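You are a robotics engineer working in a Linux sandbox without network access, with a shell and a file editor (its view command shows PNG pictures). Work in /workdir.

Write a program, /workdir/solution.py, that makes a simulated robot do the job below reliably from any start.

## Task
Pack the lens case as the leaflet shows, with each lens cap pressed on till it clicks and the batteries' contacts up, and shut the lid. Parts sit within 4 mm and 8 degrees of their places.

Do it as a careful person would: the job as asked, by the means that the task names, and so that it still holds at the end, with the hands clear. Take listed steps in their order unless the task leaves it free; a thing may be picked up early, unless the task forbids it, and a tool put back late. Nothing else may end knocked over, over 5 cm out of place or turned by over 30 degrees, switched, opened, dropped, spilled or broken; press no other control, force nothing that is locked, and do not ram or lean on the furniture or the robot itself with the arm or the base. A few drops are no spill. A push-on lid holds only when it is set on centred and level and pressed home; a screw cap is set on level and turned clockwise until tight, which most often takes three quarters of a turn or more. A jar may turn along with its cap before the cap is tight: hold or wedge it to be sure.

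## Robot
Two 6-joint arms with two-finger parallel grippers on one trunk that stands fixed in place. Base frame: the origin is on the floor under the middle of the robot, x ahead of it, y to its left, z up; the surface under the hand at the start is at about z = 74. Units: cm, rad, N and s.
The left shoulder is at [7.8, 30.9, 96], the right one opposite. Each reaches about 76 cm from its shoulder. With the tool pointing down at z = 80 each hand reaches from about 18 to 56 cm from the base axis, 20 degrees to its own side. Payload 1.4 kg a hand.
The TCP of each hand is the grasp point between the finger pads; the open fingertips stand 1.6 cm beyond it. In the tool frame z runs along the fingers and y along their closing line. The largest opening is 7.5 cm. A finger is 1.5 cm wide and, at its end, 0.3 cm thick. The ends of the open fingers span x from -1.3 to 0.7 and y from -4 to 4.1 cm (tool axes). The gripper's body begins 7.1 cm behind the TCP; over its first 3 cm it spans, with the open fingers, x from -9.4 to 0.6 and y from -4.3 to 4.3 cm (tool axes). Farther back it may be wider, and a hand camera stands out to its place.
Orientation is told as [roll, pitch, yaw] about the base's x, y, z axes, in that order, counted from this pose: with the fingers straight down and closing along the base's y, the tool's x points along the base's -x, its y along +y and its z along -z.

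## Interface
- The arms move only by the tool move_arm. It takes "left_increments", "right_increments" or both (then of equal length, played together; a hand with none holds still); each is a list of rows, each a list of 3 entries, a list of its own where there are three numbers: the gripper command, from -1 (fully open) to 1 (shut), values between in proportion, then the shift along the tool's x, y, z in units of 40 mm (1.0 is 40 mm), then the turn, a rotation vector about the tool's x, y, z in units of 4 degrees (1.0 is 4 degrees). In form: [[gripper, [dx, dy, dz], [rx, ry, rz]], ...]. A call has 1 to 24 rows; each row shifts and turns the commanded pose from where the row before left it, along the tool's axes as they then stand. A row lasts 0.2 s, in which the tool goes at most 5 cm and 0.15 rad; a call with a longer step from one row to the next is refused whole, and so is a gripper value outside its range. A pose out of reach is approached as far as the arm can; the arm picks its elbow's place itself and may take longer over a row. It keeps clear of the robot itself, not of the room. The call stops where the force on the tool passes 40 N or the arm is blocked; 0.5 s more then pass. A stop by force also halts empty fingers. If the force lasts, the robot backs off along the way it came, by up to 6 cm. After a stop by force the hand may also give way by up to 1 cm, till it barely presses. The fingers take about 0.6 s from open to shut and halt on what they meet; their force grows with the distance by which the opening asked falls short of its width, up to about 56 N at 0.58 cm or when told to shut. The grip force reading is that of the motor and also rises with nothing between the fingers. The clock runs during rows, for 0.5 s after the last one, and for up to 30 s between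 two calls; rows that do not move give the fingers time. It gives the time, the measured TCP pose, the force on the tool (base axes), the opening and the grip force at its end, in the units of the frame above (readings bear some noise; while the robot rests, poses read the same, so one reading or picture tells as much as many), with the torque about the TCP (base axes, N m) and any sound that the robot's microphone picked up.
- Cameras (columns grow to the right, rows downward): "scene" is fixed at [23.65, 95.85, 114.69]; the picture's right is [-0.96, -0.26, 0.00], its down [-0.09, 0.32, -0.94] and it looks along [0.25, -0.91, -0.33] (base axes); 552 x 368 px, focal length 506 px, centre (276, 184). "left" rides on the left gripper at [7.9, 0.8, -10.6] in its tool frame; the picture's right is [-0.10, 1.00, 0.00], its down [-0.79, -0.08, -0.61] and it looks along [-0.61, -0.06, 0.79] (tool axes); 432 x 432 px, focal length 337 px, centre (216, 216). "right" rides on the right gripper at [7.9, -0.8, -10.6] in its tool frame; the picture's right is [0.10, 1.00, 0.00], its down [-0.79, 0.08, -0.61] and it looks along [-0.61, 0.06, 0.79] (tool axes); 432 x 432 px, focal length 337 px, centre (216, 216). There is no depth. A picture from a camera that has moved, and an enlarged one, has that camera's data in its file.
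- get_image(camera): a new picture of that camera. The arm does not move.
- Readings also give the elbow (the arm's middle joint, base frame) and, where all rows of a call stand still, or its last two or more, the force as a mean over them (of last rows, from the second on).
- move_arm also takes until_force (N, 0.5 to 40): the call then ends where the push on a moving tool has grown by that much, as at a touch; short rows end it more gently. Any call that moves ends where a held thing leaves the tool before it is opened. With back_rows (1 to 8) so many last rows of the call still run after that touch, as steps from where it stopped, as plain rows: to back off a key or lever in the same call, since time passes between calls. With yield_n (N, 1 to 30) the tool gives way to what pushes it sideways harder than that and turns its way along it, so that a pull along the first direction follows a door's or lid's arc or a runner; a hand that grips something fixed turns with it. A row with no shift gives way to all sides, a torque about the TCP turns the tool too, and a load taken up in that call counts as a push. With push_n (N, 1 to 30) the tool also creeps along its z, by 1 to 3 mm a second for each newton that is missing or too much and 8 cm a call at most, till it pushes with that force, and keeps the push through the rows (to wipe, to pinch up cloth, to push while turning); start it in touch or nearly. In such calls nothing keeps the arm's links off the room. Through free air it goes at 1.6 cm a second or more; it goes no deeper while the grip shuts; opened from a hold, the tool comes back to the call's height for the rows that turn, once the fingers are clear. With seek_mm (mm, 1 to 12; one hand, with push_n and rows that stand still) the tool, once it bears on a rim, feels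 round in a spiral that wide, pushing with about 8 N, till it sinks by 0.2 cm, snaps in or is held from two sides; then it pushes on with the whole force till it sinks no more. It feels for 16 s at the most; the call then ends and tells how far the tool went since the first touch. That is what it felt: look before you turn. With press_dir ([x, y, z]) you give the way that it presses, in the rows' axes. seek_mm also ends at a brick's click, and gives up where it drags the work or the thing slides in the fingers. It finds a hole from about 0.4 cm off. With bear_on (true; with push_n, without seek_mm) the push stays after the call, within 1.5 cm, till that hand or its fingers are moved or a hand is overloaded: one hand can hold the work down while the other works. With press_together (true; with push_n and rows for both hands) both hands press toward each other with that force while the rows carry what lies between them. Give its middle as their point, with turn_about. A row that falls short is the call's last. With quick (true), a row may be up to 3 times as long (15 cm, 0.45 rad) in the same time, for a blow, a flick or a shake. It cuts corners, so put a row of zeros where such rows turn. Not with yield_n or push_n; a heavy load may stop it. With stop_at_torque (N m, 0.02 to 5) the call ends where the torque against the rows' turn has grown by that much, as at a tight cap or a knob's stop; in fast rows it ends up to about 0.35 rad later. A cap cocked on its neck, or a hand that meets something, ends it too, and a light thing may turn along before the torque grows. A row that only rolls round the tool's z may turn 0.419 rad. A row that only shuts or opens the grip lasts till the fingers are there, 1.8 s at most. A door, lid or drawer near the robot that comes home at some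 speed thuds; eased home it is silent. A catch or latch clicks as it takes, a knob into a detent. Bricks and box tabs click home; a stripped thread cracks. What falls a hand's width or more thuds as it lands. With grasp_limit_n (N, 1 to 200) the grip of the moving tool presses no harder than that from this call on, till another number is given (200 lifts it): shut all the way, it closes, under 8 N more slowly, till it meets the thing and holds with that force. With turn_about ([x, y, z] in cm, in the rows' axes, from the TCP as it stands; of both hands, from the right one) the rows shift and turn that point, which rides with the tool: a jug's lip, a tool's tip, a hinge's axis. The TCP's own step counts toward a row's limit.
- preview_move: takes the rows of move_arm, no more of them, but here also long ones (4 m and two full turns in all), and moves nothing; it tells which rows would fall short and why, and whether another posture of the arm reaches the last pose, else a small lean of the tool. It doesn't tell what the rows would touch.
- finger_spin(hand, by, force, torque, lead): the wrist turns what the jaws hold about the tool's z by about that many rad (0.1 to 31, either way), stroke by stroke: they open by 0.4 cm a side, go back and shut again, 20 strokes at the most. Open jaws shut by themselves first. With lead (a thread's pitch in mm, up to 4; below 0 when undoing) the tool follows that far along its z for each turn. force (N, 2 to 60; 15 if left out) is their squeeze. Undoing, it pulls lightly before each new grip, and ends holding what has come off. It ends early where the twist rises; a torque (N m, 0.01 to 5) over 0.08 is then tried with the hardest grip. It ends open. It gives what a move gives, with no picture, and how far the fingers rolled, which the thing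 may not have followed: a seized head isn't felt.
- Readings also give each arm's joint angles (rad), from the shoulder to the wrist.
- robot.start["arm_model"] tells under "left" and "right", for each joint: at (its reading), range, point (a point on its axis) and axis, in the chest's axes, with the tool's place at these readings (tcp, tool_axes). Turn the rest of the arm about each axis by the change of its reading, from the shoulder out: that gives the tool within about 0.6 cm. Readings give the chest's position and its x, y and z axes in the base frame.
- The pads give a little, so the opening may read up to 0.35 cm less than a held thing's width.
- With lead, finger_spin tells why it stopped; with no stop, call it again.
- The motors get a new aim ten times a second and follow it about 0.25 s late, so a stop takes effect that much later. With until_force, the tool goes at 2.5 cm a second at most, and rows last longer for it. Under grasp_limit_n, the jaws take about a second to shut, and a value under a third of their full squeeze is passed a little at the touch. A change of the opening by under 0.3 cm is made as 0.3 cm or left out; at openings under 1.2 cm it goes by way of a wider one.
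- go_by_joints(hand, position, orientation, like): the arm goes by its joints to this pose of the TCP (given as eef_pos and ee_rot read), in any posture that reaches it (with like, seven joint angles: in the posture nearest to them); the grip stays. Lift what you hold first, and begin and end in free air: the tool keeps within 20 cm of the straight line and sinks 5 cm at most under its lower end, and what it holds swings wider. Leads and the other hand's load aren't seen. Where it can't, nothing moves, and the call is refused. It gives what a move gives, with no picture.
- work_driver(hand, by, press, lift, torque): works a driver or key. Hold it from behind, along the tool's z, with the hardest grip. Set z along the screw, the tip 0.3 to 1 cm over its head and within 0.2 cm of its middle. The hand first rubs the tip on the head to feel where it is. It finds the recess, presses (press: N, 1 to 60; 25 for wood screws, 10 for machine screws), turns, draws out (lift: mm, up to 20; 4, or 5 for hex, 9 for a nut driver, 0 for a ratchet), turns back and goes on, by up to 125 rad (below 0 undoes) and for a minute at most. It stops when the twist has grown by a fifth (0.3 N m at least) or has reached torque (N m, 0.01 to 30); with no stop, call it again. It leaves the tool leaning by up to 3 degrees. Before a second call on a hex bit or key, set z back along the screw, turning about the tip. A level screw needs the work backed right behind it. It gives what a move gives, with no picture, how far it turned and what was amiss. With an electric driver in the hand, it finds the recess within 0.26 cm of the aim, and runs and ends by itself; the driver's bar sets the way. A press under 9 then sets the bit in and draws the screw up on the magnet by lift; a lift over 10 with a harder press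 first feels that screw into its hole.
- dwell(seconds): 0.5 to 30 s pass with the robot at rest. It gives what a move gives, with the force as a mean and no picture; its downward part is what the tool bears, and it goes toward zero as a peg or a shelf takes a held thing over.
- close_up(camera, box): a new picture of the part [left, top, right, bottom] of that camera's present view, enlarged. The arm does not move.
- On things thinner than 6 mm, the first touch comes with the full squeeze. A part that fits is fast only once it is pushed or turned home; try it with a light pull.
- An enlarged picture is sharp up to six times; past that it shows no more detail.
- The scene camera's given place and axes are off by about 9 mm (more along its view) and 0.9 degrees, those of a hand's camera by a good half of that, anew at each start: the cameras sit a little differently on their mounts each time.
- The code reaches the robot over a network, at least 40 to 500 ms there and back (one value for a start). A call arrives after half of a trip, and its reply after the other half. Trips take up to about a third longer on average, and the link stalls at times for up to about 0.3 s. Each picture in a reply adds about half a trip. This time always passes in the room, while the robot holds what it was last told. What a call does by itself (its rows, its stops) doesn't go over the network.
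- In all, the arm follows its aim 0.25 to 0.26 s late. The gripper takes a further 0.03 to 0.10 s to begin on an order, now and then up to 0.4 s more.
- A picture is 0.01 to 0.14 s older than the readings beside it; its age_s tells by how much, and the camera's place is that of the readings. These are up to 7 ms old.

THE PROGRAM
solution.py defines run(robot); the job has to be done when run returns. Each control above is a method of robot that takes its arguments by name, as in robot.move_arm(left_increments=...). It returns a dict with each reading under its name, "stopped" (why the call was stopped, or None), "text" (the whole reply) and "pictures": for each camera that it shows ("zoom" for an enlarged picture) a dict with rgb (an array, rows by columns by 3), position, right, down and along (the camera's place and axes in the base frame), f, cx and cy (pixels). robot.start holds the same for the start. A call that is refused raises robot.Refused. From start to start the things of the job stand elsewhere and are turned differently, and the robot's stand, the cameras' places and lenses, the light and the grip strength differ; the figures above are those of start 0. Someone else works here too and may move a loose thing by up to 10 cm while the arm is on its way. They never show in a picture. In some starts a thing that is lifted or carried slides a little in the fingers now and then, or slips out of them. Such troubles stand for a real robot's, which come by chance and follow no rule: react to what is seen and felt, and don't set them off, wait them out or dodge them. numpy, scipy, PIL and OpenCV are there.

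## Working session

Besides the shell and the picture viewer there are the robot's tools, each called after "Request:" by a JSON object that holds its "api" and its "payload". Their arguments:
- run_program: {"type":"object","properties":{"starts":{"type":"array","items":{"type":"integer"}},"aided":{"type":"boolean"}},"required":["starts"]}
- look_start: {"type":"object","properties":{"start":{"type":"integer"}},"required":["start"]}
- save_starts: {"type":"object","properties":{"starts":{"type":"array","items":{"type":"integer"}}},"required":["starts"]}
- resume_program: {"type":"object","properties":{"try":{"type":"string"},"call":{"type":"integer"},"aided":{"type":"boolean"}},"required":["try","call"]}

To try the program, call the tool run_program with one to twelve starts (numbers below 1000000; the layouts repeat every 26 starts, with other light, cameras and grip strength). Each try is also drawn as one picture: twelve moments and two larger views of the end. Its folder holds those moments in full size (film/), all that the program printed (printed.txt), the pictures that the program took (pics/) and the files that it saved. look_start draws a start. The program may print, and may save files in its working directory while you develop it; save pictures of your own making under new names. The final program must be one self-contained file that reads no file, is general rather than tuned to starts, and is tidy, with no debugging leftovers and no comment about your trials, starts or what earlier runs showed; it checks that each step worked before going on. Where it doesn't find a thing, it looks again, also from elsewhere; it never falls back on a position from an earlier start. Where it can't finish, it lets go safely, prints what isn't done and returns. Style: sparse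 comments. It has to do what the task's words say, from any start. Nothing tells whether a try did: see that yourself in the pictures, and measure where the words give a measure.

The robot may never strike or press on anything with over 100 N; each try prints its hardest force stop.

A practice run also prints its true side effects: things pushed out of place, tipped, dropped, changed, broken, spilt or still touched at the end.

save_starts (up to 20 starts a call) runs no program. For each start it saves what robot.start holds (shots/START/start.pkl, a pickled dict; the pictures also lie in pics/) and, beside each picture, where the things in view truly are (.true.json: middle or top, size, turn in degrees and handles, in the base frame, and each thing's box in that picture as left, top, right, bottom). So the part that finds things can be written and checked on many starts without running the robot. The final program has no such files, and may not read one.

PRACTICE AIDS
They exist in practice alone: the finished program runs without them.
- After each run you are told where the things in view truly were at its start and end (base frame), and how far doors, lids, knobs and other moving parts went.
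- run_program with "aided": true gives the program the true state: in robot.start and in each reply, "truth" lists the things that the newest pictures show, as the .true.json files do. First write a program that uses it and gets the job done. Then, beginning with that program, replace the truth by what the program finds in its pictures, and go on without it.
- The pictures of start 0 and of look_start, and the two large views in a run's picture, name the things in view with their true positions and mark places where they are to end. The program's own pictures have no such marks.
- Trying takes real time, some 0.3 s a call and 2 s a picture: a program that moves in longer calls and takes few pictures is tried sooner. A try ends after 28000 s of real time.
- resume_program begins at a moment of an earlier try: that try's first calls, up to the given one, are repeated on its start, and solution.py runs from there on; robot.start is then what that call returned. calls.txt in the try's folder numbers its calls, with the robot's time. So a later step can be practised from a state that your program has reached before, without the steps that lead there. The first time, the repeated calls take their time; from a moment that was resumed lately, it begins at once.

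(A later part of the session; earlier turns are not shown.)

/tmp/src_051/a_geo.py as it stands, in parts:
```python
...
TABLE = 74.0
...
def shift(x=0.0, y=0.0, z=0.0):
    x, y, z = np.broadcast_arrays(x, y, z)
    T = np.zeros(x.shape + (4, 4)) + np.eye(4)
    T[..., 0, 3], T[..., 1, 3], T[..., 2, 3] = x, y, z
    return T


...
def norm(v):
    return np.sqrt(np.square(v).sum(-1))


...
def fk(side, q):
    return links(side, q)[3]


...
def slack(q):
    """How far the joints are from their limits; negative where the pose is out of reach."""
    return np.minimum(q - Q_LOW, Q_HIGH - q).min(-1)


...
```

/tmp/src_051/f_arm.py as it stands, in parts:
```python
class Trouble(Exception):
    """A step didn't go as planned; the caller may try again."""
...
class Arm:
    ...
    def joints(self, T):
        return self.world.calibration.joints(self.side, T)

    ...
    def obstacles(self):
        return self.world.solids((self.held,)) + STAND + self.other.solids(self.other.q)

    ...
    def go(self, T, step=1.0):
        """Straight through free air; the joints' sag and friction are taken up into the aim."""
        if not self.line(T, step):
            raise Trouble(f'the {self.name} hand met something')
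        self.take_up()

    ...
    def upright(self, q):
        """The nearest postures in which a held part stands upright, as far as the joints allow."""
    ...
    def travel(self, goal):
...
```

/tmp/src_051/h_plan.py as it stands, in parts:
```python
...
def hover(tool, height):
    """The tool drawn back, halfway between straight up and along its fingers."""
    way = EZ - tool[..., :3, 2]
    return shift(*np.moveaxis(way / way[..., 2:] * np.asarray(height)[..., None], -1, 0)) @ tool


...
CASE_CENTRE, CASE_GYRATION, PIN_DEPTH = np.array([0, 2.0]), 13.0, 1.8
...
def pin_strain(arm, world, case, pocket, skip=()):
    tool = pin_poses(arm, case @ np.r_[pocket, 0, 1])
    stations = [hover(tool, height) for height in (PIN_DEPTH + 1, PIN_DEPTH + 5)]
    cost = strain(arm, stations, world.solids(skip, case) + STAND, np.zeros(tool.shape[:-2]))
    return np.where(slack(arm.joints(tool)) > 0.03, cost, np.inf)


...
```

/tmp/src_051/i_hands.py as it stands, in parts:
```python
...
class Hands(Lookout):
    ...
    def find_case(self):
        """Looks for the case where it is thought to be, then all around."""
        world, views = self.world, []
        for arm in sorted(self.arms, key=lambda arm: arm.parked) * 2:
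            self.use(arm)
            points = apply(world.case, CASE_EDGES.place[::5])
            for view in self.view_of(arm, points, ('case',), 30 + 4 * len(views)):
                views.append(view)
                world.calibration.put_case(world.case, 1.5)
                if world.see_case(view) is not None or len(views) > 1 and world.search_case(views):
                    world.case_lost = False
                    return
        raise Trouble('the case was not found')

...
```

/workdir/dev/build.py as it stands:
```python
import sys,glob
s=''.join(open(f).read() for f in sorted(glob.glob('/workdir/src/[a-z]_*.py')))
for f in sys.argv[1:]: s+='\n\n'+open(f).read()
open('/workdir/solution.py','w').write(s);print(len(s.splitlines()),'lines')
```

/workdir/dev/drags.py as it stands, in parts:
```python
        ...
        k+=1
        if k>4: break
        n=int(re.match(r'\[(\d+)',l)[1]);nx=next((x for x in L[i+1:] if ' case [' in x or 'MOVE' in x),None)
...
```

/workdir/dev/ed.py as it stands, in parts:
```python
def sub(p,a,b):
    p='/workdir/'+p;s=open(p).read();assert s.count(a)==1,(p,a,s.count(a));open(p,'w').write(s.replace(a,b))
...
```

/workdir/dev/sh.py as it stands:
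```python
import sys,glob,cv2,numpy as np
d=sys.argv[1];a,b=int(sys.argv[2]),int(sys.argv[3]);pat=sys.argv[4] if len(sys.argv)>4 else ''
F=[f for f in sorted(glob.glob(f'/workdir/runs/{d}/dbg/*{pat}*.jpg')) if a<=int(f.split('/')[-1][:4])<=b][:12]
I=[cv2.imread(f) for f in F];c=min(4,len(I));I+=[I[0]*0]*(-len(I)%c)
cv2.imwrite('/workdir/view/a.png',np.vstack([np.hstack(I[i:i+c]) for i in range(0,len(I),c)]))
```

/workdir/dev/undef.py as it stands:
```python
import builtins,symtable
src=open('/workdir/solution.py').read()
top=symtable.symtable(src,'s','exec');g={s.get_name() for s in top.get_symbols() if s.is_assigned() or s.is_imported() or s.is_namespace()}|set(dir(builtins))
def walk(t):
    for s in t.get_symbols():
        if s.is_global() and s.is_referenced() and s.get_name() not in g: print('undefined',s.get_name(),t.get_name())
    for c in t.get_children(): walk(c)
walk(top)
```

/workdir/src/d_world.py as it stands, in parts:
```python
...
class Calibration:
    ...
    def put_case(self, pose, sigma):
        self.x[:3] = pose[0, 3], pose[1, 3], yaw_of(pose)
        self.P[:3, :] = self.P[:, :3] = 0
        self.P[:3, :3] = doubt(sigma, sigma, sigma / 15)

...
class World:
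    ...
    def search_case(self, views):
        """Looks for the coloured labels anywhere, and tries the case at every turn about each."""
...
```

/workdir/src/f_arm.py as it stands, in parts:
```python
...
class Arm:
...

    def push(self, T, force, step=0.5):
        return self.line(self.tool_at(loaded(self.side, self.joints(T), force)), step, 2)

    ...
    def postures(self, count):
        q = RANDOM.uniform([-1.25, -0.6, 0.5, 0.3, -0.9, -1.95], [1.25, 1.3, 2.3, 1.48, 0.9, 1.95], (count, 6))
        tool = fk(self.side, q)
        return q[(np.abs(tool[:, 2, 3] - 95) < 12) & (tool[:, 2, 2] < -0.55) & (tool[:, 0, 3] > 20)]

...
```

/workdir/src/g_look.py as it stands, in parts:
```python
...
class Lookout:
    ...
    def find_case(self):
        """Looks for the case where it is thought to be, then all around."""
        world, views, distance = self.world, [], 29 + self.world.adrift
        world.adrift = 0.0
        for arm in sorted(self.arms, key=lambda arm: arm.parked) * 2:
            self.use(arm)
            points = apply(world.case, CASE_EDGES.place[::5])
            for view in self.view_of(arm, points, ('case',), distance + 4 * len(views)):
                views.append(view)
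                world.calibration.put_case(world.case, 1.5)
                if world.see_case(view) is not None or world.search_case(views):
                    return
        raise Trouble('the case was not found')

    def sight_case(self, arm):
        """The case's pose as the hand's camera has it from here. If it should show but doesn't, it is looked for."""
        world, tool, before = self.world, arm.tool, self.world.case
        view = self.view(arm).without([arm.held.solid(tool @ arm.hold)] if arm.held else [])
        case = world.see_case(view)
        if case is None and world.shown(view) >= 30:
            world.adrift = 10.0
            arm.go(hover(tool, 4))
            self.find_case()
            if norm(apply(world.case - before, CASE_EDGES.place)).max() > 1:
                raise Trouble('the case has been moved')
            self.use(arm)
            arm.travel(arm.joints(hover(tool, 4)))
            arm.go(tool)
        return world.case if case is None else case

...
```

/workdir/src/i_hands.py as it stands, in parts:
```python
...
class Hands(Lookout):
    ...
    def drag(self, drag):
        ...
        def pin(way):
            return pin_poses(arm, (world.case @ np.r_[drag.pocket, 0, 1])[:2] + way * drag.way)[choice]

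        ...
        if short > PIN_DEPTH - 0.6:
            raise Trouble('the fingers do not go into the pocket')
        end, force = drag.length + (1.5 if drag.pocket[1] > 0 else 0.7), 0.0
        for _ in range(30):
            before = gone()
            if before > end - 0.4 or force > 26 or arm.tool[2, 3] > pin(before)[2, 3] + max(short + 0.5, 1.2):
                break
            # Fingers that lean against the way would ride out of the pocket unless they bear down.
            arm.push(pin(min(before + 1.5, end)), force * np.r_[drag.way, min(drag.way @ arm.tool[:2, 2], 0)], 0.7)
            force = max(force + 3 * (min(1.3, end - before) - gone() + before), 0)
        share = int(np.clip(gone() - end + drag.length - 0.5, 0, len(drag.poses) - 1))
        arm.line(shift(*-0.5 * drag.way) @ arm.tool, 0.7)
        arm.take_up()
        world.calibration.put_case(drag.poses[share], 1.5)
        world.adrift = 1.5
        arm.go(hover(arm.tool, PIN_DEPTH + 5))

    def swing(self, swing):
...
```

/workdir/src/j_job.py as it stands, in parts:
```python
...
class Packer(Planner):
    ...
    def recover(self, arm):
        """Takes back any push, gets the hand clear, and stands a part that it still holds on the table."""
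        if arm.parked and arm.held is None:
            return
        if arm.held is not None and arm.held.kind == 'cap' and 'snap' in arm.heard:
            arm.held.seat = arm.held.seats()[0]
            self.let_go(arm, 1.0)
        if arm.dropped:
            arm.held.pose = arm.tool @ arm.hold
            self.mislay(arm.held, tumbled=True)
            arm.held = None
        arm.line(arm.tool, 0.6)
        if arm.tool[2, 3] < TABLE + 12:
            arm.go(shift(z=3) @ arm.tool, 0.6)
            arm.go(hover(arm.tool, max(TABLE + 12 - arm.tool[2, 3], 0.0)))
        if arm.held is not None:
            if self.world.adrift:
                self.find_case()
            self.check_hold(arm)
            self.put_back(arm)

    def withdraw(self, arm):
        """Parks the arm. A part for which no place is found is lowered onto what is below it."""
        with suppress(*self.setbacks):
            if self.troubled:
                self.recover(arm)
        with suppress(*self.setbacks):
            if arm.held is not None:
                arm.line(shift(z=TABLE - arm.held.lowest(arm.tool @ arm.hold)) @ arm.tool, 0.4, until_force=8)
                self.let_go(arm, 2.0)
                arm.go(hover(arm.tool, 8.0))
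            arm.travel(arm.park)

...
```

```bash
cd /workdir; cp -r src /tmp/src_053; cat > dev/t.py <<'EOF'
from ed import *
sub('src/f_arm.py','''    def push(self, T, force, step=0.5):''','''    def back_off(self, height):
        """Draws the hand up, or else back along its fingers, as far as it can without nearing anything."""
        ups = np.linspace(0, height, 9)
        ways = np.array([shift(z=ups) @ self.tool, hover(self.tool, ups), self.tool @ shift(z=-ups)])
        q = self.joints(ways)
        gaps = np.array([self.gaps(q, [solid], load=self.load)[..., 0] for solid in self.obstacles()])
        free = (gaps >= np.minimum(gaps[..., :1], 1.5) - 0.2).all(0) & (slack(q) >= min(slack(self.q), 0) - 0.01)
        steps = np.logical_and.accumulate(free[:, 1:], 1).sum(1)
        if height > 0 and steps.any():
            self.go(ways[steps.argmax(), steps.max()], 0.6)

    def push(self, T, force, step=0.5):''')
sub('src/f_arm.py','''        tool = fk(self.side, q)
        return q[(np.abs(tool[:, 2, 3] - 95)''','''        q = self.upright(q)
        tool = fk(self.side, q)
        return q[(np.abs(tool[:, 2, 3] - 95)''')
sub('src/g_look.py','''            arm.go(hover(tool, 4))
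            self.find_case()''','''            arm.back_off(4)
            clear = arm.q
            self.find_case()''')
sub('src/g_look.py','''            arm.travel(arm.joints(hover(tool, 4)))
''','''            arm.travel(clear)
''')
sub('src/g_look.py','''        world, views, distance = self.world, [], 29 + self.world.adrift
        world.adrift = 0.0
''','''        world, views = self.world, []
''')
sub('src/g_look.py','''('case',), distance + 4 * len(views)):''','''('case',), 29 + world.adrift + 4 * len(views)):''')
sub('src/g_look.py','''world.search_case(views):
                    return
''','''world.search_case(views):
                    world.adrift = 0.0
                    return
''')
sub('src/j_job.py','''        if arm.tool[2, 3] < TABLE + 12:
            arm.go(shift(z=3) @ arm.tool, 0.6)
            arm.go(hover(arm.tool, max(TABLE + 12 - arm.tool[2, 3], 0.0)))
        if arm.held is not None:
            if self.world.adrift:
                self.find_case()
''','''        for most in (3, 9):
            arm.back_off(min(TABLE + 12 - arm.tool[2, 3], most))
        if arm.held is not None:
            with suppress(Trouble):
                if self.world.adrift:
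                    self.find_case()
''')
sub('src/j_job.py','''                arm.go(hover(arm.tool, 8.0))
''','''                arm.back_off(8)
''')
sub('src/i_hands.py','''            arm.push(pin(min(before + 1.5, end)), force * np.r_[drag.way, min(drag.way @ arm.tool[:2, 2], 0)], 0.7)''','''            arm.push(pin(min(before + 1.5, end)), force * np.r_[drag.way, min(drag.way @ arm.tool[:2, 2] + 0.4, 0)], 0.7)''')
sub('src/i_hands.py','''        world.calibration.put_case(drag.poses[share], 1.5)
        world.adrift = 1.5
        arm.go(hover(arm.tool, PIN_DEPTH + 5))
''','''        start, world.adrift = world.case, 1.5
        world.calibration.put_case(drag.poses[share], 1.5)
        arm.go(hover(arm.tool, PIN_DEPTH + 1), 0.7)
        arm.back_off(4)
        self.find_case()
        if norm((world.case - start) @ np.r_[drag.pocket, 0, 1]) < 0.8:
            raise Trouble('the case does not slide')
''')
EOF
cd dev && python t.py && cd .. && cat dev/b.sh dev/full.py | cut -c1-240; ls runs/053_start60/state*.pkl | head -3
```

```text
# usage: b.sh [state.pkl] [extra appendix...]
cd /workdir; st=$1; [ -n "$st" ] && shift
if [ -n "$st" ] && [ "$st" != - ]; then echo "RESUME='/workdir/runs/$st'" > /tmp/res.py; else echo > /tmp/res.py; fi
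python dev/build.py dev/dbg.py dev/full.py /tmp/res.py "$@"
def _tilt(T): return round(np.degrees(np.arccos(np.clip(-T[2,2],-1,1))))
def _nm(s,m):
    if m is None: return
    if isinstance(m,Drag): log('MOVE drag',m.arm.name,m.pocket,m.way,m.length,'from',s.world.case[:2,3],round(yaw_of(s.world.case)/DEG),'to',m.poses[-1][:2,3],round(yaw_of(m.poses[-1])/DEG))
    elif isinstance(m,Swing): log('MOVE lid',m.arm.name,round(m.goal/DEG),round(m.cost,1),m.way)
    else: log('MOVE',m.part.name,m.arm.name,'tilt',_tilt(m.part.pose@m.grip),_tilt(m.pose@m.grip),'lean',round(lean_of(m.part.pose)/DEG),round(lean_of(m.pose)/DEG),'cost',round(m.cost,1),'from',m.part.pose[:2,3],'err',true_err(m.part),'SEAT
_next=Packer.next_move
def _n(s):
    save_state(s);m=_next(s);_nm(s,m);return m
Packer.next_move=_n
def _truth(part,seat):
    if 'lens case' not in SPY.truth or not true_poses(part): return ''
    P=min([inv(true_case()@seat)@P for P in true_poses(part)],key=lambda P:norm(P[:3,3]))
    return f"TRUE {P[:3,3]} yaw {round(wrap(yaw_of(P),np.pi)/DEG) if part.period else 0} tilt {[t['tilt'] for t in SPY.truth[tname(part)]]}"
def _ins(s,r,arm,target,height): log('  IN',r,f'h {height():.2f}',arm.force,_truth(arm.held,s.move.seat))
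traced(Hands,'slide_in',_ins);traced(Hands,'press_on',_ins)
traced(Hands,'sight',lambda s,r,arm,seat:log('  sight','elbow %.2f'%(arm.q[2]-BEND),'est',(inv(r)@arm.tool@arm.hold)[:3,3],_truth(arm.held,seat)))
traced(Hands,'see_lid',lambda s,r,arm:log('  lid',round(s.world.lid/DEG,1),[t['now'] for t in SPY.truth.get('lens case lid',[])]))
traced(Lookout,'find_case',lambda s,r:log('  case',s.world.case[:2,3],round(yaw_of(s.world.case)/DEG),(true_case()[:2,3],round(yaw_of(true_case())/DEG)) if SPY.truth else ''))
traced(Lookout,'search',lambda s,r,*a,**k:log('  search',r,[(t.name,true_err(t)) for t in s.world.parts+[s.world.rack] if t.seat is None and (true_err(t) in('none',) or true_err(t)!='?' and true_err(t)>0.7)],'leaflet',s.world.leaflet is not
def _seat(s,r,view,part,seat):
    snap(view,[(part.close,inv(view.pose)@s.case@seat,[])],f'seat {r}');dump(view,'seat',part=part.name,seat=seat)
    log(f'  seat {r}',_truth(part,seat))
traced(World,'seated',_seat)
def _tt(part):
    G=JOB.world.case@inv(true_case()) if 'lens case' in SPY.truth else shift()
    return [(apply(G,np.array([t['centre']]))[0].round(1).tolist(),t['tilt']) for t in SPY.truth.get(tname(part),[])]
def _pp(part,T): return ((T@part.middle)[:3,3].round(1).tolist(),round(lean_of(T)/DEG))
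def _ts(s,r,view,part,within):
    snap(view,[(part.any_side(24),inv(view.pose)@T,[]) for T in r],'fallen '+part.name);dump(view,'fallen',part=part.name,last=part.last_pose,within=within)
    log('  sightings',part.name,[_pp(part,T) for T in r],'TRUE',_tt(part))
traced(World,'tumbled_sightings',_ts)
_mo=World.make_out
def _m(s,views,part):
    guess=part.pose;r=_mo(s,views,part);log('  totals',[round(match(s.without_others(v,part),part.any_side(24),part.pose[None],0.048)[0],2) for v in views[-1:]])
    for v in views: snap(v,[(part.any_side(24),inv(v.pose)@part.pose,[])],f'fallzoom {r}');dump(v,'fallzoom',part=part.name,guess=guess)
    log('  make_out',r,_pp(part,part.pose),'tumbled',part.tumbled,'TRUE',_tt(part));return r
World.make_out=_m
def _rt(s,r,view,part,within):
    f=getattr(view,'last',None);snap(view,[(part.any_side(48),inv(view.pose)@(r.world if r else part.pose),[])],f'refitT {r.support if r else 0:.2f}');dump(view,'refitT',part=part.name)
    log('  refitT',(round(r.support,2),r.count,_pp(part,r.world)) if r else None,'was',_pp(part,part.pose),'TRUE',_tt(part))
traced(World,'refit_tumbled',_rt)
traced(World,'measure_table',lambda s,r,v:log('  table',s.table.ravel(),'cal',s.calibration.x[3:]*np.tile([57.3]*6+[1,1,1,57.3,57.3,57.3]*2,2)))
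_rec=Packer.recover
def _r(s,a):
    if not a.parked: log('RECOVER')
    _rec(s,a)
Packer.recover=_r
_run=run
def run(robot):
    global SPY,JOB
    SPY=Spy(robot);init=Packer.__init__
    def new(s,r):
        global JOB
        init(s,r);JOB=s
    Packer.__init__=new
    if RESUME:
        j=load_state(Packer,robot,RESUME);Packer.__new__=lambda c,r:j;Packer.__init__=lambda s,r:None;j.survey=lambda:None
    try: _run(SPY)
    except Exception: _tb.print_exc(file=_sys.stdout)
    log('END cpu',round(_time.process_time()))
import sys as _sys
RESUME=None
_print=print
def print(*a,**k):
    if 'file' not in k and SPY is not None: log('!!',*a)
    if a and isinstance(a[0],Exception) and not isinstance(a[0],Trouble): log('!! BUG',_tb.format_exc())
    _print(*a,**k)
_look=Arm.look
def _lk(s,*a):
    n=SPY.n;v=_look(s,*a)
    if SPY.n>n+1: log('  retook',(SPY.n-n-1)//2,'elbow %.2f'%(s.q[2]-BEND))
    return v
Arm.look=_lk
runs/053_start60/state101.pkl
runs/053_start60/state1013.pkl
runs/053_start60/state1031.pkl
```

```bash
cd /workdir; cat > dev/stop3.py <<'EOF'
_step=Packer.step
def _st(s):
    s.count=getattr(s,'count',0)+1
    if s.count>STEPS: raise SystemError('enough')
    _step(s)
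Packer.step=_st
STEPS=3
EOF
bash dev/b.sh 053_start60/state84.pkl dev/stop3.py; python dev/undef.py; sed -n 84,86p runs/053_start60/calls.txt
```

```text
2704 lines
84 161.3 s close_up
85 168.4 s move_arm
86 172.4 s move_arm
```

Request:
{"api": "resume_program", "payload": {"try": "053_start60", "call": 84, "aided": true}}

```text
start 60: the program ran to its end; ended at 356 s after 80 calls; force stops 0; side effects: none; picture: runs/054_start60/film.png
truly, at the start (base frame, cm): lens case middle [59.4, 3.4, 75.9], turned -5.0 degrees; red-ringed lens middle [31.4, 15.7, 76.4], turned -158.0 degrees; yellow-ringed lens middle [46.4, 49.8, 76.6], turned -121.0 degrees; green-ringed lens middle [33.9, 25.7, 76.7], turned -17.0 degrees; white-ringed lens middle [36.7, 34.6, 76.9], turned -147.0 degrees; orange filter middle [50.5, 25.1, 77.1], turned -107.0 degrees; blue filter middle [53.0, 33.1, 77.1], turned -107.0 degrees; grey filter middle [51.7, 29.1, 77.1], turned -107.0 degrees; camera battery middle [46.3, -29.7, 76.6], turned 165.0 degrees; camera battery middle [40.8, -20.2, 76.6], turned -10.0 degrees; red lens cap middle [33.7, -10.3, 74.7], turned -172.0 degrees; yellow lens cap middle [54.9, -22.6, 74.7], turned 157.0 degrees; green lens cap middle [32.5, 1.8, 74.7], turned 11.0 degrees; white lens cap middle [59.4, -12.7, 74.7], turned 127.0 degrees; filter rack middle [51.7, 29.1, 75.0], turned -107.0 degrees; lens case lid middle [60.8, 19.2, 85.5], turned to 107.7 degrees (shut 0.0, open 108.0)
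truly, at the end (base frame, cm): lens case middle [55.5, -5.8, 75.9], turned 9.0 degrees; red-ringed lens middle [31.4, 15.7, 76.4], turned -158.0 degrees; yellow-ringed lens middle [46.4, 49.8, 76.6], turned -121.0 degrees; green-ringed lens middle [33.9, 25.7, 76.7], turned -17.0 degrees; white-ringed lens middle [36.7, 34.6, 76.9], turned -147.0 degrees; orange filter middle [50.5, 25.1, 77.1], turned -107.0 degrees; blue filter middle [53.0, 33.1, 77.1], turned -107.0 degrees; grey filter middle [51.7, 29.1, 77.1], turned -107.0 degrees; camera battery middle [46.3, -29.7, 76.6], turned 165.0 degrees; camera battery middle [40.8, -20.2, 76.6], turned -10.0 degrees; red lens cap middle [33.7, -10.3, 74.7], turned -172.0 degrees; yellow lens cap middle [54.9, -22.6, 74.7], turned 157.0 degrees; green lens cap middle [32.5, 1.8, 74.7], turned 11.0 degrees; white lens cap middle [36.3, -28.6, 74.7], turned 99.0 degrees; lens case lid middle [53.2, 9.9, 85.5], turned to 108.0 degrees (shut 0.0, open 108.0)
truly, parts that move: lens case lid turns from 0 (shut) to 108 (open) degrees: 107.7 at the start, 107.7 to 108 on the way, 108 at the end
the case does not slide
the case does not slide
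Traceback (most recent call last):
  File "solution.py", line 2677, in run
    try: _run(SPY)
         ~~~~^^^^^
  File "solution.py", line 2516, in run
    packer.pack()
    ~~~~~~~~~~~^^
  File "solution.py", line 2445, in pack
    self.step()
    ~~~~~~~~~^^
  File "solution.py", line 2701, in _st
    if s.count>STEPS: raise SystemError('enough')
                      ^^^^^^^^^^^^^^^^^^^^^^^^^^^
SystemError: enough
```

```bash
cd /workdir; cut -c1-200 runs/054_start60/log.txt; awk '$1>=88 && $1<=100 {print; getline; print}' runs/054_start60/trace.txt | cut -c1-200
```

```text
[84 0s] MOVE drag right [ 3.5 -4. ] [-0.71 -0.71] 11 from [60.88  4.24] -5 to [54.55 -2.8 ] -23
[98 197s] STOP stopped in row 17 (right hand): the arm was blocked (hand on something outside); the commanded pose is now the measured one
[104 209s]   case [60.73  4.19] -5 (array([59.51,  4.7 ]), -5)
[104 209s] !! the case does not slide
[104 209s] RECOVER
[107 215s]   case [60.58  4.26] -5 (array([59.51,  4.7 ]), -5)
[107 215s] MOVE drag right [ 3.5 -4. ] [-0.71 -0.71] 11 from [60.58  4.26] -5 to [54.25 -2.78] -23
[121 256s] STOP stopped in row 17 (right hand): the arm was blocked (hand on something outside); the commanded pose is now the measured one
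[128 269s]   case [60.55  4.09] -6 (array([59.51,  4.6 ]), -5)
[128 269s] !! the case does not slide
[128 269s] RECOVER
[131 274s]   case [60.63  4.09] -5 (array([59.51,  4.6 ]), -5)
[131 274s] MOVE drag left [-3.42  4.2 ] [-0.38 -0.92] 11 from [60.63  4.09] -5 to [57.4  -5.24] 8
[158 340s]   case unseen, shown 240 find_case
[158 340s]   case unseen, shown 242 search_case
[158 340s]   case unseen, shown 243 search_case
[158 340s]   case unseen, shown 97 search_case
[162 356s]   case [56.45 -4.96] 8 (array([55.3 , -4.52]), 9)
[162 356s] END cpu 49
88 178.2 right 6 at [62.07 -1.11 81.6 ] off [-0.07 -0.09 -0.04] F [-3.2 -2.6  0.4] w 0.0 {}
      q [ 0.39  1.1   0.94  0.57 -0.09  1.5 ] lead [ 0.    0.02 -0.01  0.01 -0.01  0.  ] 
90 179.9 right 4 at [62.74 -0.81 79.74] off [ 0.13 -0.04 -0.01] F [-4.1 -1.2  1. ] w 0.0 {}
      q [ 0.39  1.17  0.9   0.54 -0.09  1.5 ] lead [ 0.    0.01  0.   -0.01 -0.01  0.01] 
91 182.1 right 8 at [63.8  -0.09 78.29] off [0.49 0.32 1.22] F [ 0.9 -0.1  3.1] w 0.0 {}
      q [ 0.4   1.23  0.85  0.49 -0.1   1.51] lead [ 0.    0.    0.02 -0.02 -0.01  0.01] 
92 183.5 right 4 at [63.77 -0.27 78.33] off [1.11 0.74 0.94] F [4.4 1.1 0.9] w 0.0 {}
      q [ 0.39  1.19  0.94  0.4  -0.1   1.51] lead [ 0.    0.    0.02 -0.02 -0.01  0.01] 
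93 185.6 right 7 at [63.4  -0.62 78.3 ] off [2.56 2.   3.02] F [2.  2.2 1.9] w 0.0 {}
      q [ 0.39  1.18  0.96  0.42 -0.09  1.51] lead [ 0.    0.    0.02 -0.02 -0.01  0.01] 
94 187.4 right 6 at [62.99 -0.85 78.24] off [3.71 3.1  4.14] F [4.  3.9 2.6] w 0.0 {}
      q [ 0.39  1.16  1.01  0.39 -0.1   1.51] lead [ 0.    0.    0.02 -0.02 -0.01  0.01] 
96 191.9 right 15 at [62.31 -1.33 78.48] off [4.76 4.02 5.6 ] F [11.1  8.   2.8] w 0.0 {}
      q [ 0.39  1.13  1.04  0.41 -0.1   1.5 ] lead [-0.  0.  0.  0. -0.  0.] 
98 197.3 right 17 at [62.29 -0.73 79.46] off [6.09 5.71 7.04] F [-0.7 -0.6  0.1] w 0.0 {}
      q [ 0.39  1.09  1.11  0.32 -0.12  1.51] lead [0. 0. 0. 0. 0. 0.] stops so far: 1 | stopped in row 17 (right hand): the arm was blocked (hand on something outside); the commanded pose is now the 
100 199.2 right 2 at [62.7  -0.35 79.85] off [0.06 0.03 0.38] F [-3.9 -2.1  1.1] w 0.0 {}
      q [ 0.39  1.1   1.08  0.33 -0.12  1.51] lead [-0.  0. -0.  0.  0.  0.] stops so far: 1
```

```bash
cd /workdir; sed -i 's/if k>4: break/if k>7: break/' dev/drags.py; python dev/drags.py 50 | grep -E "start49|054_"; cat dev/sim.py | cut -c1-200
```

```text
050_start49 l 10.3         len 7 reach 63 way.rad -1.0 tilt 34 roll -1.6 z 77.8 Fmax 6 off 13.2 moved 0.5/4.8 STOP
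050_start49 l 10.3         len 9 reach 62 way.rad -1.0 tilt 34 roll -1.6 z 77.7 Fmax 8 off 12.8 moved 0.6/6.0 STOP
050_start49 l 3.5          len 7 reach 63 way.rad -0.7 tilt 34 roll -1.6 z 77.7 Fmax 14 off 13.8 moved 0.4/7.0 STOP
050_start49 l 3.5          len 5 reach 63 way.rad -0.7 tilt 35 roll -1.6 z 77.7 Fmax 10 off 12.0 moved 0.3/5.0 STOP
050_start49 l 11.18        len 3 reach 54 way.rad -1.0 tilt 19 roll 0.7 z 77.0 Fmax 8 off 5.9 moved 2.1/1.8 
050_start49 l 11.18        len 5 reach 51 way.rad -0.8 tilt 9 roll 1.0 z 77.4 Fmax 9 off 6.2 moved 3.1/2.8 
050_start49 l 3.88         len 7 reach 51 way.rad -0.9 tilt 11 roll 0.7 z 76.8 Fmax 10 off 8.0 moved 5.3/6.7 
054_start60 r 3.5          len 11 reach 64 way.rad -1.0 tilt 30 roll 1.5 z 78.2 Fmax 14 off 10.9 moved 0.2/9.5 STOP
054_start60 r 3.5          len 11 reach 64 way.rad -1.0 tilt 32 roll 1.5 z 78.2 Fmax 9 off 11.0 moved 0.2/9.5 STOP
054_start60 l -3.42        len 11 reach 55 way.rad +0.0 tilt 16 roll -0.6 z 77.1 Fmax 10 off 6.3 moved 10.0/9.9 
from feas import *
def simulate(s,draw=False):
    j=job_for(s);w=j.world;t0=time.process_time();out=[]
    if s==22: w.part('cap','white').pose=flat(56.2,1.3)
    c0=w.case
    try:
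        for _ in range(40):
            m=j.next_move()
            if m is None: raise Trouble('none')
            if isinstance(m,Drag):
                w.calibration.put_case(m.poses[-1],.1);out.append(f'DRAG({m.arm.name[0]} p{m.pocket[0]:.0f},{m.pocket[1]:.0f} {m.length})')
            elif isinstance(m,Swing):
                w.lid=m.goal+2*DEG*(m.goal==LID_AJAR);out.append(f'LID{m.goal/DEG:.0f}:{m.cost:.1f}')
                if m.goal==0 or m.way is None: break
            else:
                tag=m.part.colour[:1]+m.part.kind[0].upper()+f'{np.degrees(np.arccos(-m.grip[2,2])):.0f}'+m.arm.name[0]
                m.part.slot=None
                if m.seat is None: w.lay(m.part,m.pose);out.append('*'+tag)
                else: m.part.seat=m.seat;out.append(tag+f':{m.cost:.1f}')
    except Trouble as t: out.append('TROUBLE '+str(t))
    print(s,' '.join(out),'| moved',(w.case-c0)[:2,3].round(0),round(wrap(yaw_of(w.case)-yaw_of(c0))/DEG),'t%.0f'%(time.process_time()-t0),flush=True)
if __name__=='__main__':
    for s in map(int,sys.argv[1:]): simulate(s)
```

```bash
cd /workdir; cat > dev/t.py <<'EOF'
from ed import *
sub('src/h_plan.py','''    return np.where(slack(arm.joints(tool)) > 0.03, cost, np.inf)
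''','''    # Leaning fingers get no purchase in a battery's narrow pocket.
    cost += (pocket[1] < 0) * 18 * (1 - tool[..., 2, 2] ** 2)
    return np.where(slack(arm.joints(tool)) > 0.03, cost, np.inf)
''')
sub('src/i_hands.py','arm.tool[:2, 2] + 0.4, 0)','arm.tool[:2, 2] + 0.2, 0)')
EOF
cd dev && python t.py && cat par.sh && (time bash par.sh sim.py 0 25) 2>&1 | grep -E "DRAG|TROUBLE|real" | cut -c1-330
```

```text
export OMP_NUM_THREADS=1 OPENBLAS_NUM_THREADS=1
s=$1; shift; a=(); b=(); i=0; for x in "$@"; do if (( i%2 )); then b+=($x); else a+=($x); fi; i=$((i+1)); done
python $s "${a[@]}" > /tmp/o1 2>&1 & python $s "${b[@]}" > /tmp/o2 2>&1; wait; cat /tmp/o1 /tmp/o2
0 DRAG(r p10,-4 3) LID60:0.8 *yC16r *gL24l LID108:0.8 yL0l:1.1 rL0l:1.2 gL16l:1.2 wL24l:1.8 gC0r:1.2 yC0r:1.3 rC8r:2.5 wC16r:2.5 bF8l:1.4 gF8l:1.4 oF48l:6.2 B0r:1.3 B0r:1.3 LID0:1.2 | moved [-1.  2.] -6 t33
25 DRAG(r p-3,4 3) LID60:0.6 *wC32r *wL48r LID108:0.6 rL8l:1.3 wL16r:1.3 yL24r:1.8 gL32l:3.5 wC0r:1.6 yC8r:1.7 rC8r:2.0 gC24r:3.6 oF8l:1.5 bF8l:1.6 gF16l:1.9 B0r:1.2 B0r:1.3 LID0:1.1 | moved [-3. -0.] 4 t25
real	0m35.102s
```

```bash
cd /workdir/dev; (time bash par.sh sim.py 4 6 8 9 10 13 17 20 21 22 23 24) 2>&1 | grep -E "DRAG|TROUBLE|real" | cut -c1-330
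```

```text
8 *gC0l DRAG(l p4,4 9) yL16l:1.3 rL16l:2.3 gL24l:2.5 wL40l:4.2 rC0l:1.5 yC24r:3.0 gC24l:3.0 wC48r:6.0 bF16l:1.8 gF24l:2.9 *oF40l oF8l:1.4 B24r:2.9 B40r:4.3 LID0:1.2 | moved [-8. -3.] 0 t42
10 DRAG(r p11,4 9) DRAG(l p-11,4 11) DRAG(r p10,-4 7) DRAG(l p-11,4 5) LID60:0.7 *wC50l LID108:0.7 rL8l:1.2 yL16l:1.5 *wL0l wL32r:2.4 gL48l:5.4 rC8r:2.7 gC24r:3.1 wC24r:3.3 yC50r:8.0 oF16l:2.0 bF16l:2.1 *gF16l gF16l:1.7 B0r:1.5 B56r:7.0 LID0:0.8 | moved [-1.  2.] 66 t240
17 DRAG(l p-11,4 5) LID60:0.8 *gL0l LID108:0.8 gL8l:0.9 yL0l:0.9 wL16l:1.1 rL16l:1.5 rC0r:1.8 yC16r:2.3 gC32r:3.8 *wC0r wC16l:2.2 bF16l:1.6 gF16l:1.7 oF8l:3.6 B24r:2.1 B40r:4.0 LID0:1.0 | moved [-5. -1.] 4 t35
21 DRAG(r p10,-4 5) LID60:1.1 *wC50r LID108:1.1 rL0l:1.4 yL8l:1.5 gL24l:1.8 wL32l:3.2 wC24r:2.9 *rC0r rC0l:1.7 gC24r:3.5 yC32r:4.0 bF16l:1.7 gF16l:1.7 oF40l:4.5 B8r:1.4 B16r:1.8 LID0:1.5 | moved [1. 5.] -3 t41
23 *yC50l DRAG(l p11,4 11) DRAG(l p-3,4 7) gL8l:1.0 wL0l:1.4 yL16l:1.7 rL32l:3.7 yC8r:2.4 rC16r:3.0 wC32r:4.7 *gC48r gC24r:3.2 gF40l:4.9 bF48l:5.8 *oF24l oF24r:3.7 *B0r B24l:2.9 *B32r *B0r B32l:3.4 LID0:1.1 | moved [-13.  -1.] 17 t88
9 DRAG(r p11,4 3) LID60:0.7 *yC16r *wC40r LID108:0.7 gL24r:2.1 wL24l:2.3 rL40r:3.7 yL40l:3.8 wC0r:1.0 yC8r:1.5 rC32r:4.1 gC40r:5.6 gF32l:3.0 bF40l:4.1 oF48l:5.7 B0r:1.3 B0r:1.4 LID0:1.0 | moved [3. 0.] 2 t38
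13 DRAG(r p10,-4 3) LID60:0.8 *wC40l LID108:0.8 yL8l:1.1 rL0l:1.2 gL16l:1.3 wL32l:2.8 yC0r:1.4 gC0r:2.2 wC32l:3.7 rC40r:5.9 oF0l:1.3 bF0l:1.3 gF0l:1.4 B0r:1.3 B0r:1.3 LID0:1.0 | moved [-2. -2.] -3 t36
20 DRAG(l p-11,4 5) rL8l:1.7 yL24l:1.9 gL40l:4.0 *wL0l wL48r:5.1 rC8r:2.6 yC24r:3.1 gC32r:4.4 wC48r:5.9 oF16l:2.3 bF24l:3.4 gF32l:4.0 B32r:2.9 B40r:4.9 LID0:1.0 | moved [-4.  1.] 5 t32
22 DRAG(r p10,-4 5) LID60:0.8 *wC32r LID108:0.8 gL8l:1.1 yL8l:1.2 rL0l:1.3 wL24l:2.1 gC0r:1.1 wC8r:1.4 yC8r:2.4 rC24l:3.8 oF0l:1.3 gF0l:1.3 bF8l:1.3 B0r:1.4 B16r:2.0 LID0:1.1 | moved [-3.  1.] -11 t33
24 DRAG(r p10,-4 3) LID60:0.8 *rC16r LID108:0.8 yL0l:1.1 rL0l:1.2 gL16l:1.2 wL24r:1.8 gC0r:1.3 wC8r:1.3 rC16r:2.4 yC48l:7.5 bF0l:1.3 oF8l:1.4 gF0l:1.4 B0r:1.3 B0r:1.4 LID0:1.2 | moved [-2.  1.] -7 t30
real	7m58.168s
```

```bash
cd /workdir; grep -n -E "MOVE battery|sightings|make_out|totals|!!|TEXT" runs/053_start68/log.txt | tail -32 | cut -c1-250; ls runs/053_start68/dbg | tail -22 | tr '\n' ' '
```

```text
51:[207 380s] TEXT heard: snap
60:[232 429s] TEXT heard: snap
69:[258 484s] TEXT heard: snap
78:[284 541s] TEXT heard: snap
107:[363 672s] MOVE battery right tilt 0 0 lean 0 0 cost 1.3 from [ 35.25 -24.74] err 0.05 SEAT
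116:[386 714s] MOVE battery right tilt 16 16 lean 0 0 cost 2.9 from [ 61.2  -28.28] err 0.14 SEAT
119:[397 741s] TEXT stopped in row 5 (right hand): the held thing left the tool; the commanded pose is now the measured one
121:[398 742s] !! the battery has slipped out
124:[401 750s]   sightings battery [([45.3, -24.6, 76.9], 70), ([49.7, -23.7, 76.2], 113)] TRUE [([33.3, -11.6, 77.4], 0), ([65.6, -31.5, 75.1], 90)]
125:[406 766s]   totals [np.float64(-0.06)]
126:[406 766s]   make_out False ([45.3, -24.6, 76.9], 70) tumbled True TRUE [([33.3, -11.6, 77.4], 0), ([65.6, -31.5, 75.1], 90)]
127:[411 783s]   totals [np.float64(0.35)]
128:[411 783s]   make_out False ([49.7, -23.7, 76.2], 113) tumbled True TRUE [([33.3, -11.6, 77.4], 0), ([65.6, -31.5, 75.1], 90)]
129:[413 791s]   sightings battery [([61.0, -34.2, 76.4], 108), ([53.6, -28.0, 76.7], 68), ([46.6, -24.2, 77.2], 119)] TRUE [([33.3, -11.6, 77.4], 0), ([65.6, -31.5, 75.1], 90)]
130:[418 806s]   totals [np.float64(0.13)]
131:[418 806s]   make_out False ([61.0, -34.2, 76.4], 108) tumbled True TRUE [([33.3, -11.6, 77.4], 0), ([65.6, -31.5, 75.1], 90)]
132:[423 821s]   totals [np.float64(-0.02)]
133:[423 821s]   make_out False ([53.6, -28.0, 76.7], 68) tumbled True TRUE [([33.3, -11.6, 77.4], 0), ([65.6, -31.5, 75.1], 90)]
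134:[427 834s]   totals [np.float64(0.0)]
135:[427 834s]   make_out False ([46.6, -24.2, 77.2], 119) tumbled True TRUE [([33.3, -11.6, 77.4], 0), ([65.6, -31.5, 75.1], 90)]
136:[429 842s]   sightings battery [([48.1, -24.2, 77.0], 110), ([66.1, -33.0, 77.1], 130), ([64.2, -31.3, 77.0], 117), ([65.4, -31.7, 76.9], 108)] TRUE [([33.3, -11.6, 77.4], 0), ([65.6, -31.5, 75.1], 90)]
137:[435 862s]   totals [np.float64(0.48)]
138:[435 862s]   make_out True ([63.5, -30.9, 77.2], 78) tumbled True TRUE [([33.3, -11.6, 77.4], 0), ([65.6, -31.5, 75.1], 90)]
140:[435 862s] !! the next step is out of reach
142:[438 886s] !! the next step is out of reach
144:[439 903s] !! the next step is out of reach
146:[440 918s] !! the next step is out of reach
148:[441 937s] !! the next step is out of reach
150:[442 956s] !! the next step is out of reach
152:[443 971s] !! the next step is out of reach
154:[446 991s] !! Not done: pack the battery, shut the lid
0367_refit.jpg 0372_hold.jpg 0375_hold.jpg 0379_hold.jpg 0386_seat.jpg 0390_refit.jpg 0396_hold.jpg 0401_fallen.jpg 0403_fallzoom.jpg 0406_fallzoom.jpg 0408_fallzoom.jpg 0411_fallzoom.jpg 0413_fallen.jpg 0415_fallzoom.jpg 0418_fallzoom.jpg 0421_fallzoom.jpg 0423_fallzoom.jpg 0425_fallzoom.jpg 0427_fallzoom.jpg 0429_fallen.jpg 0431_fallzoom.jpg 0435_fallzoom.jpg 
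```

```bash
cd /workdir; python dev/sh.py 053_start68 396 436
```

```text
(no output)
```

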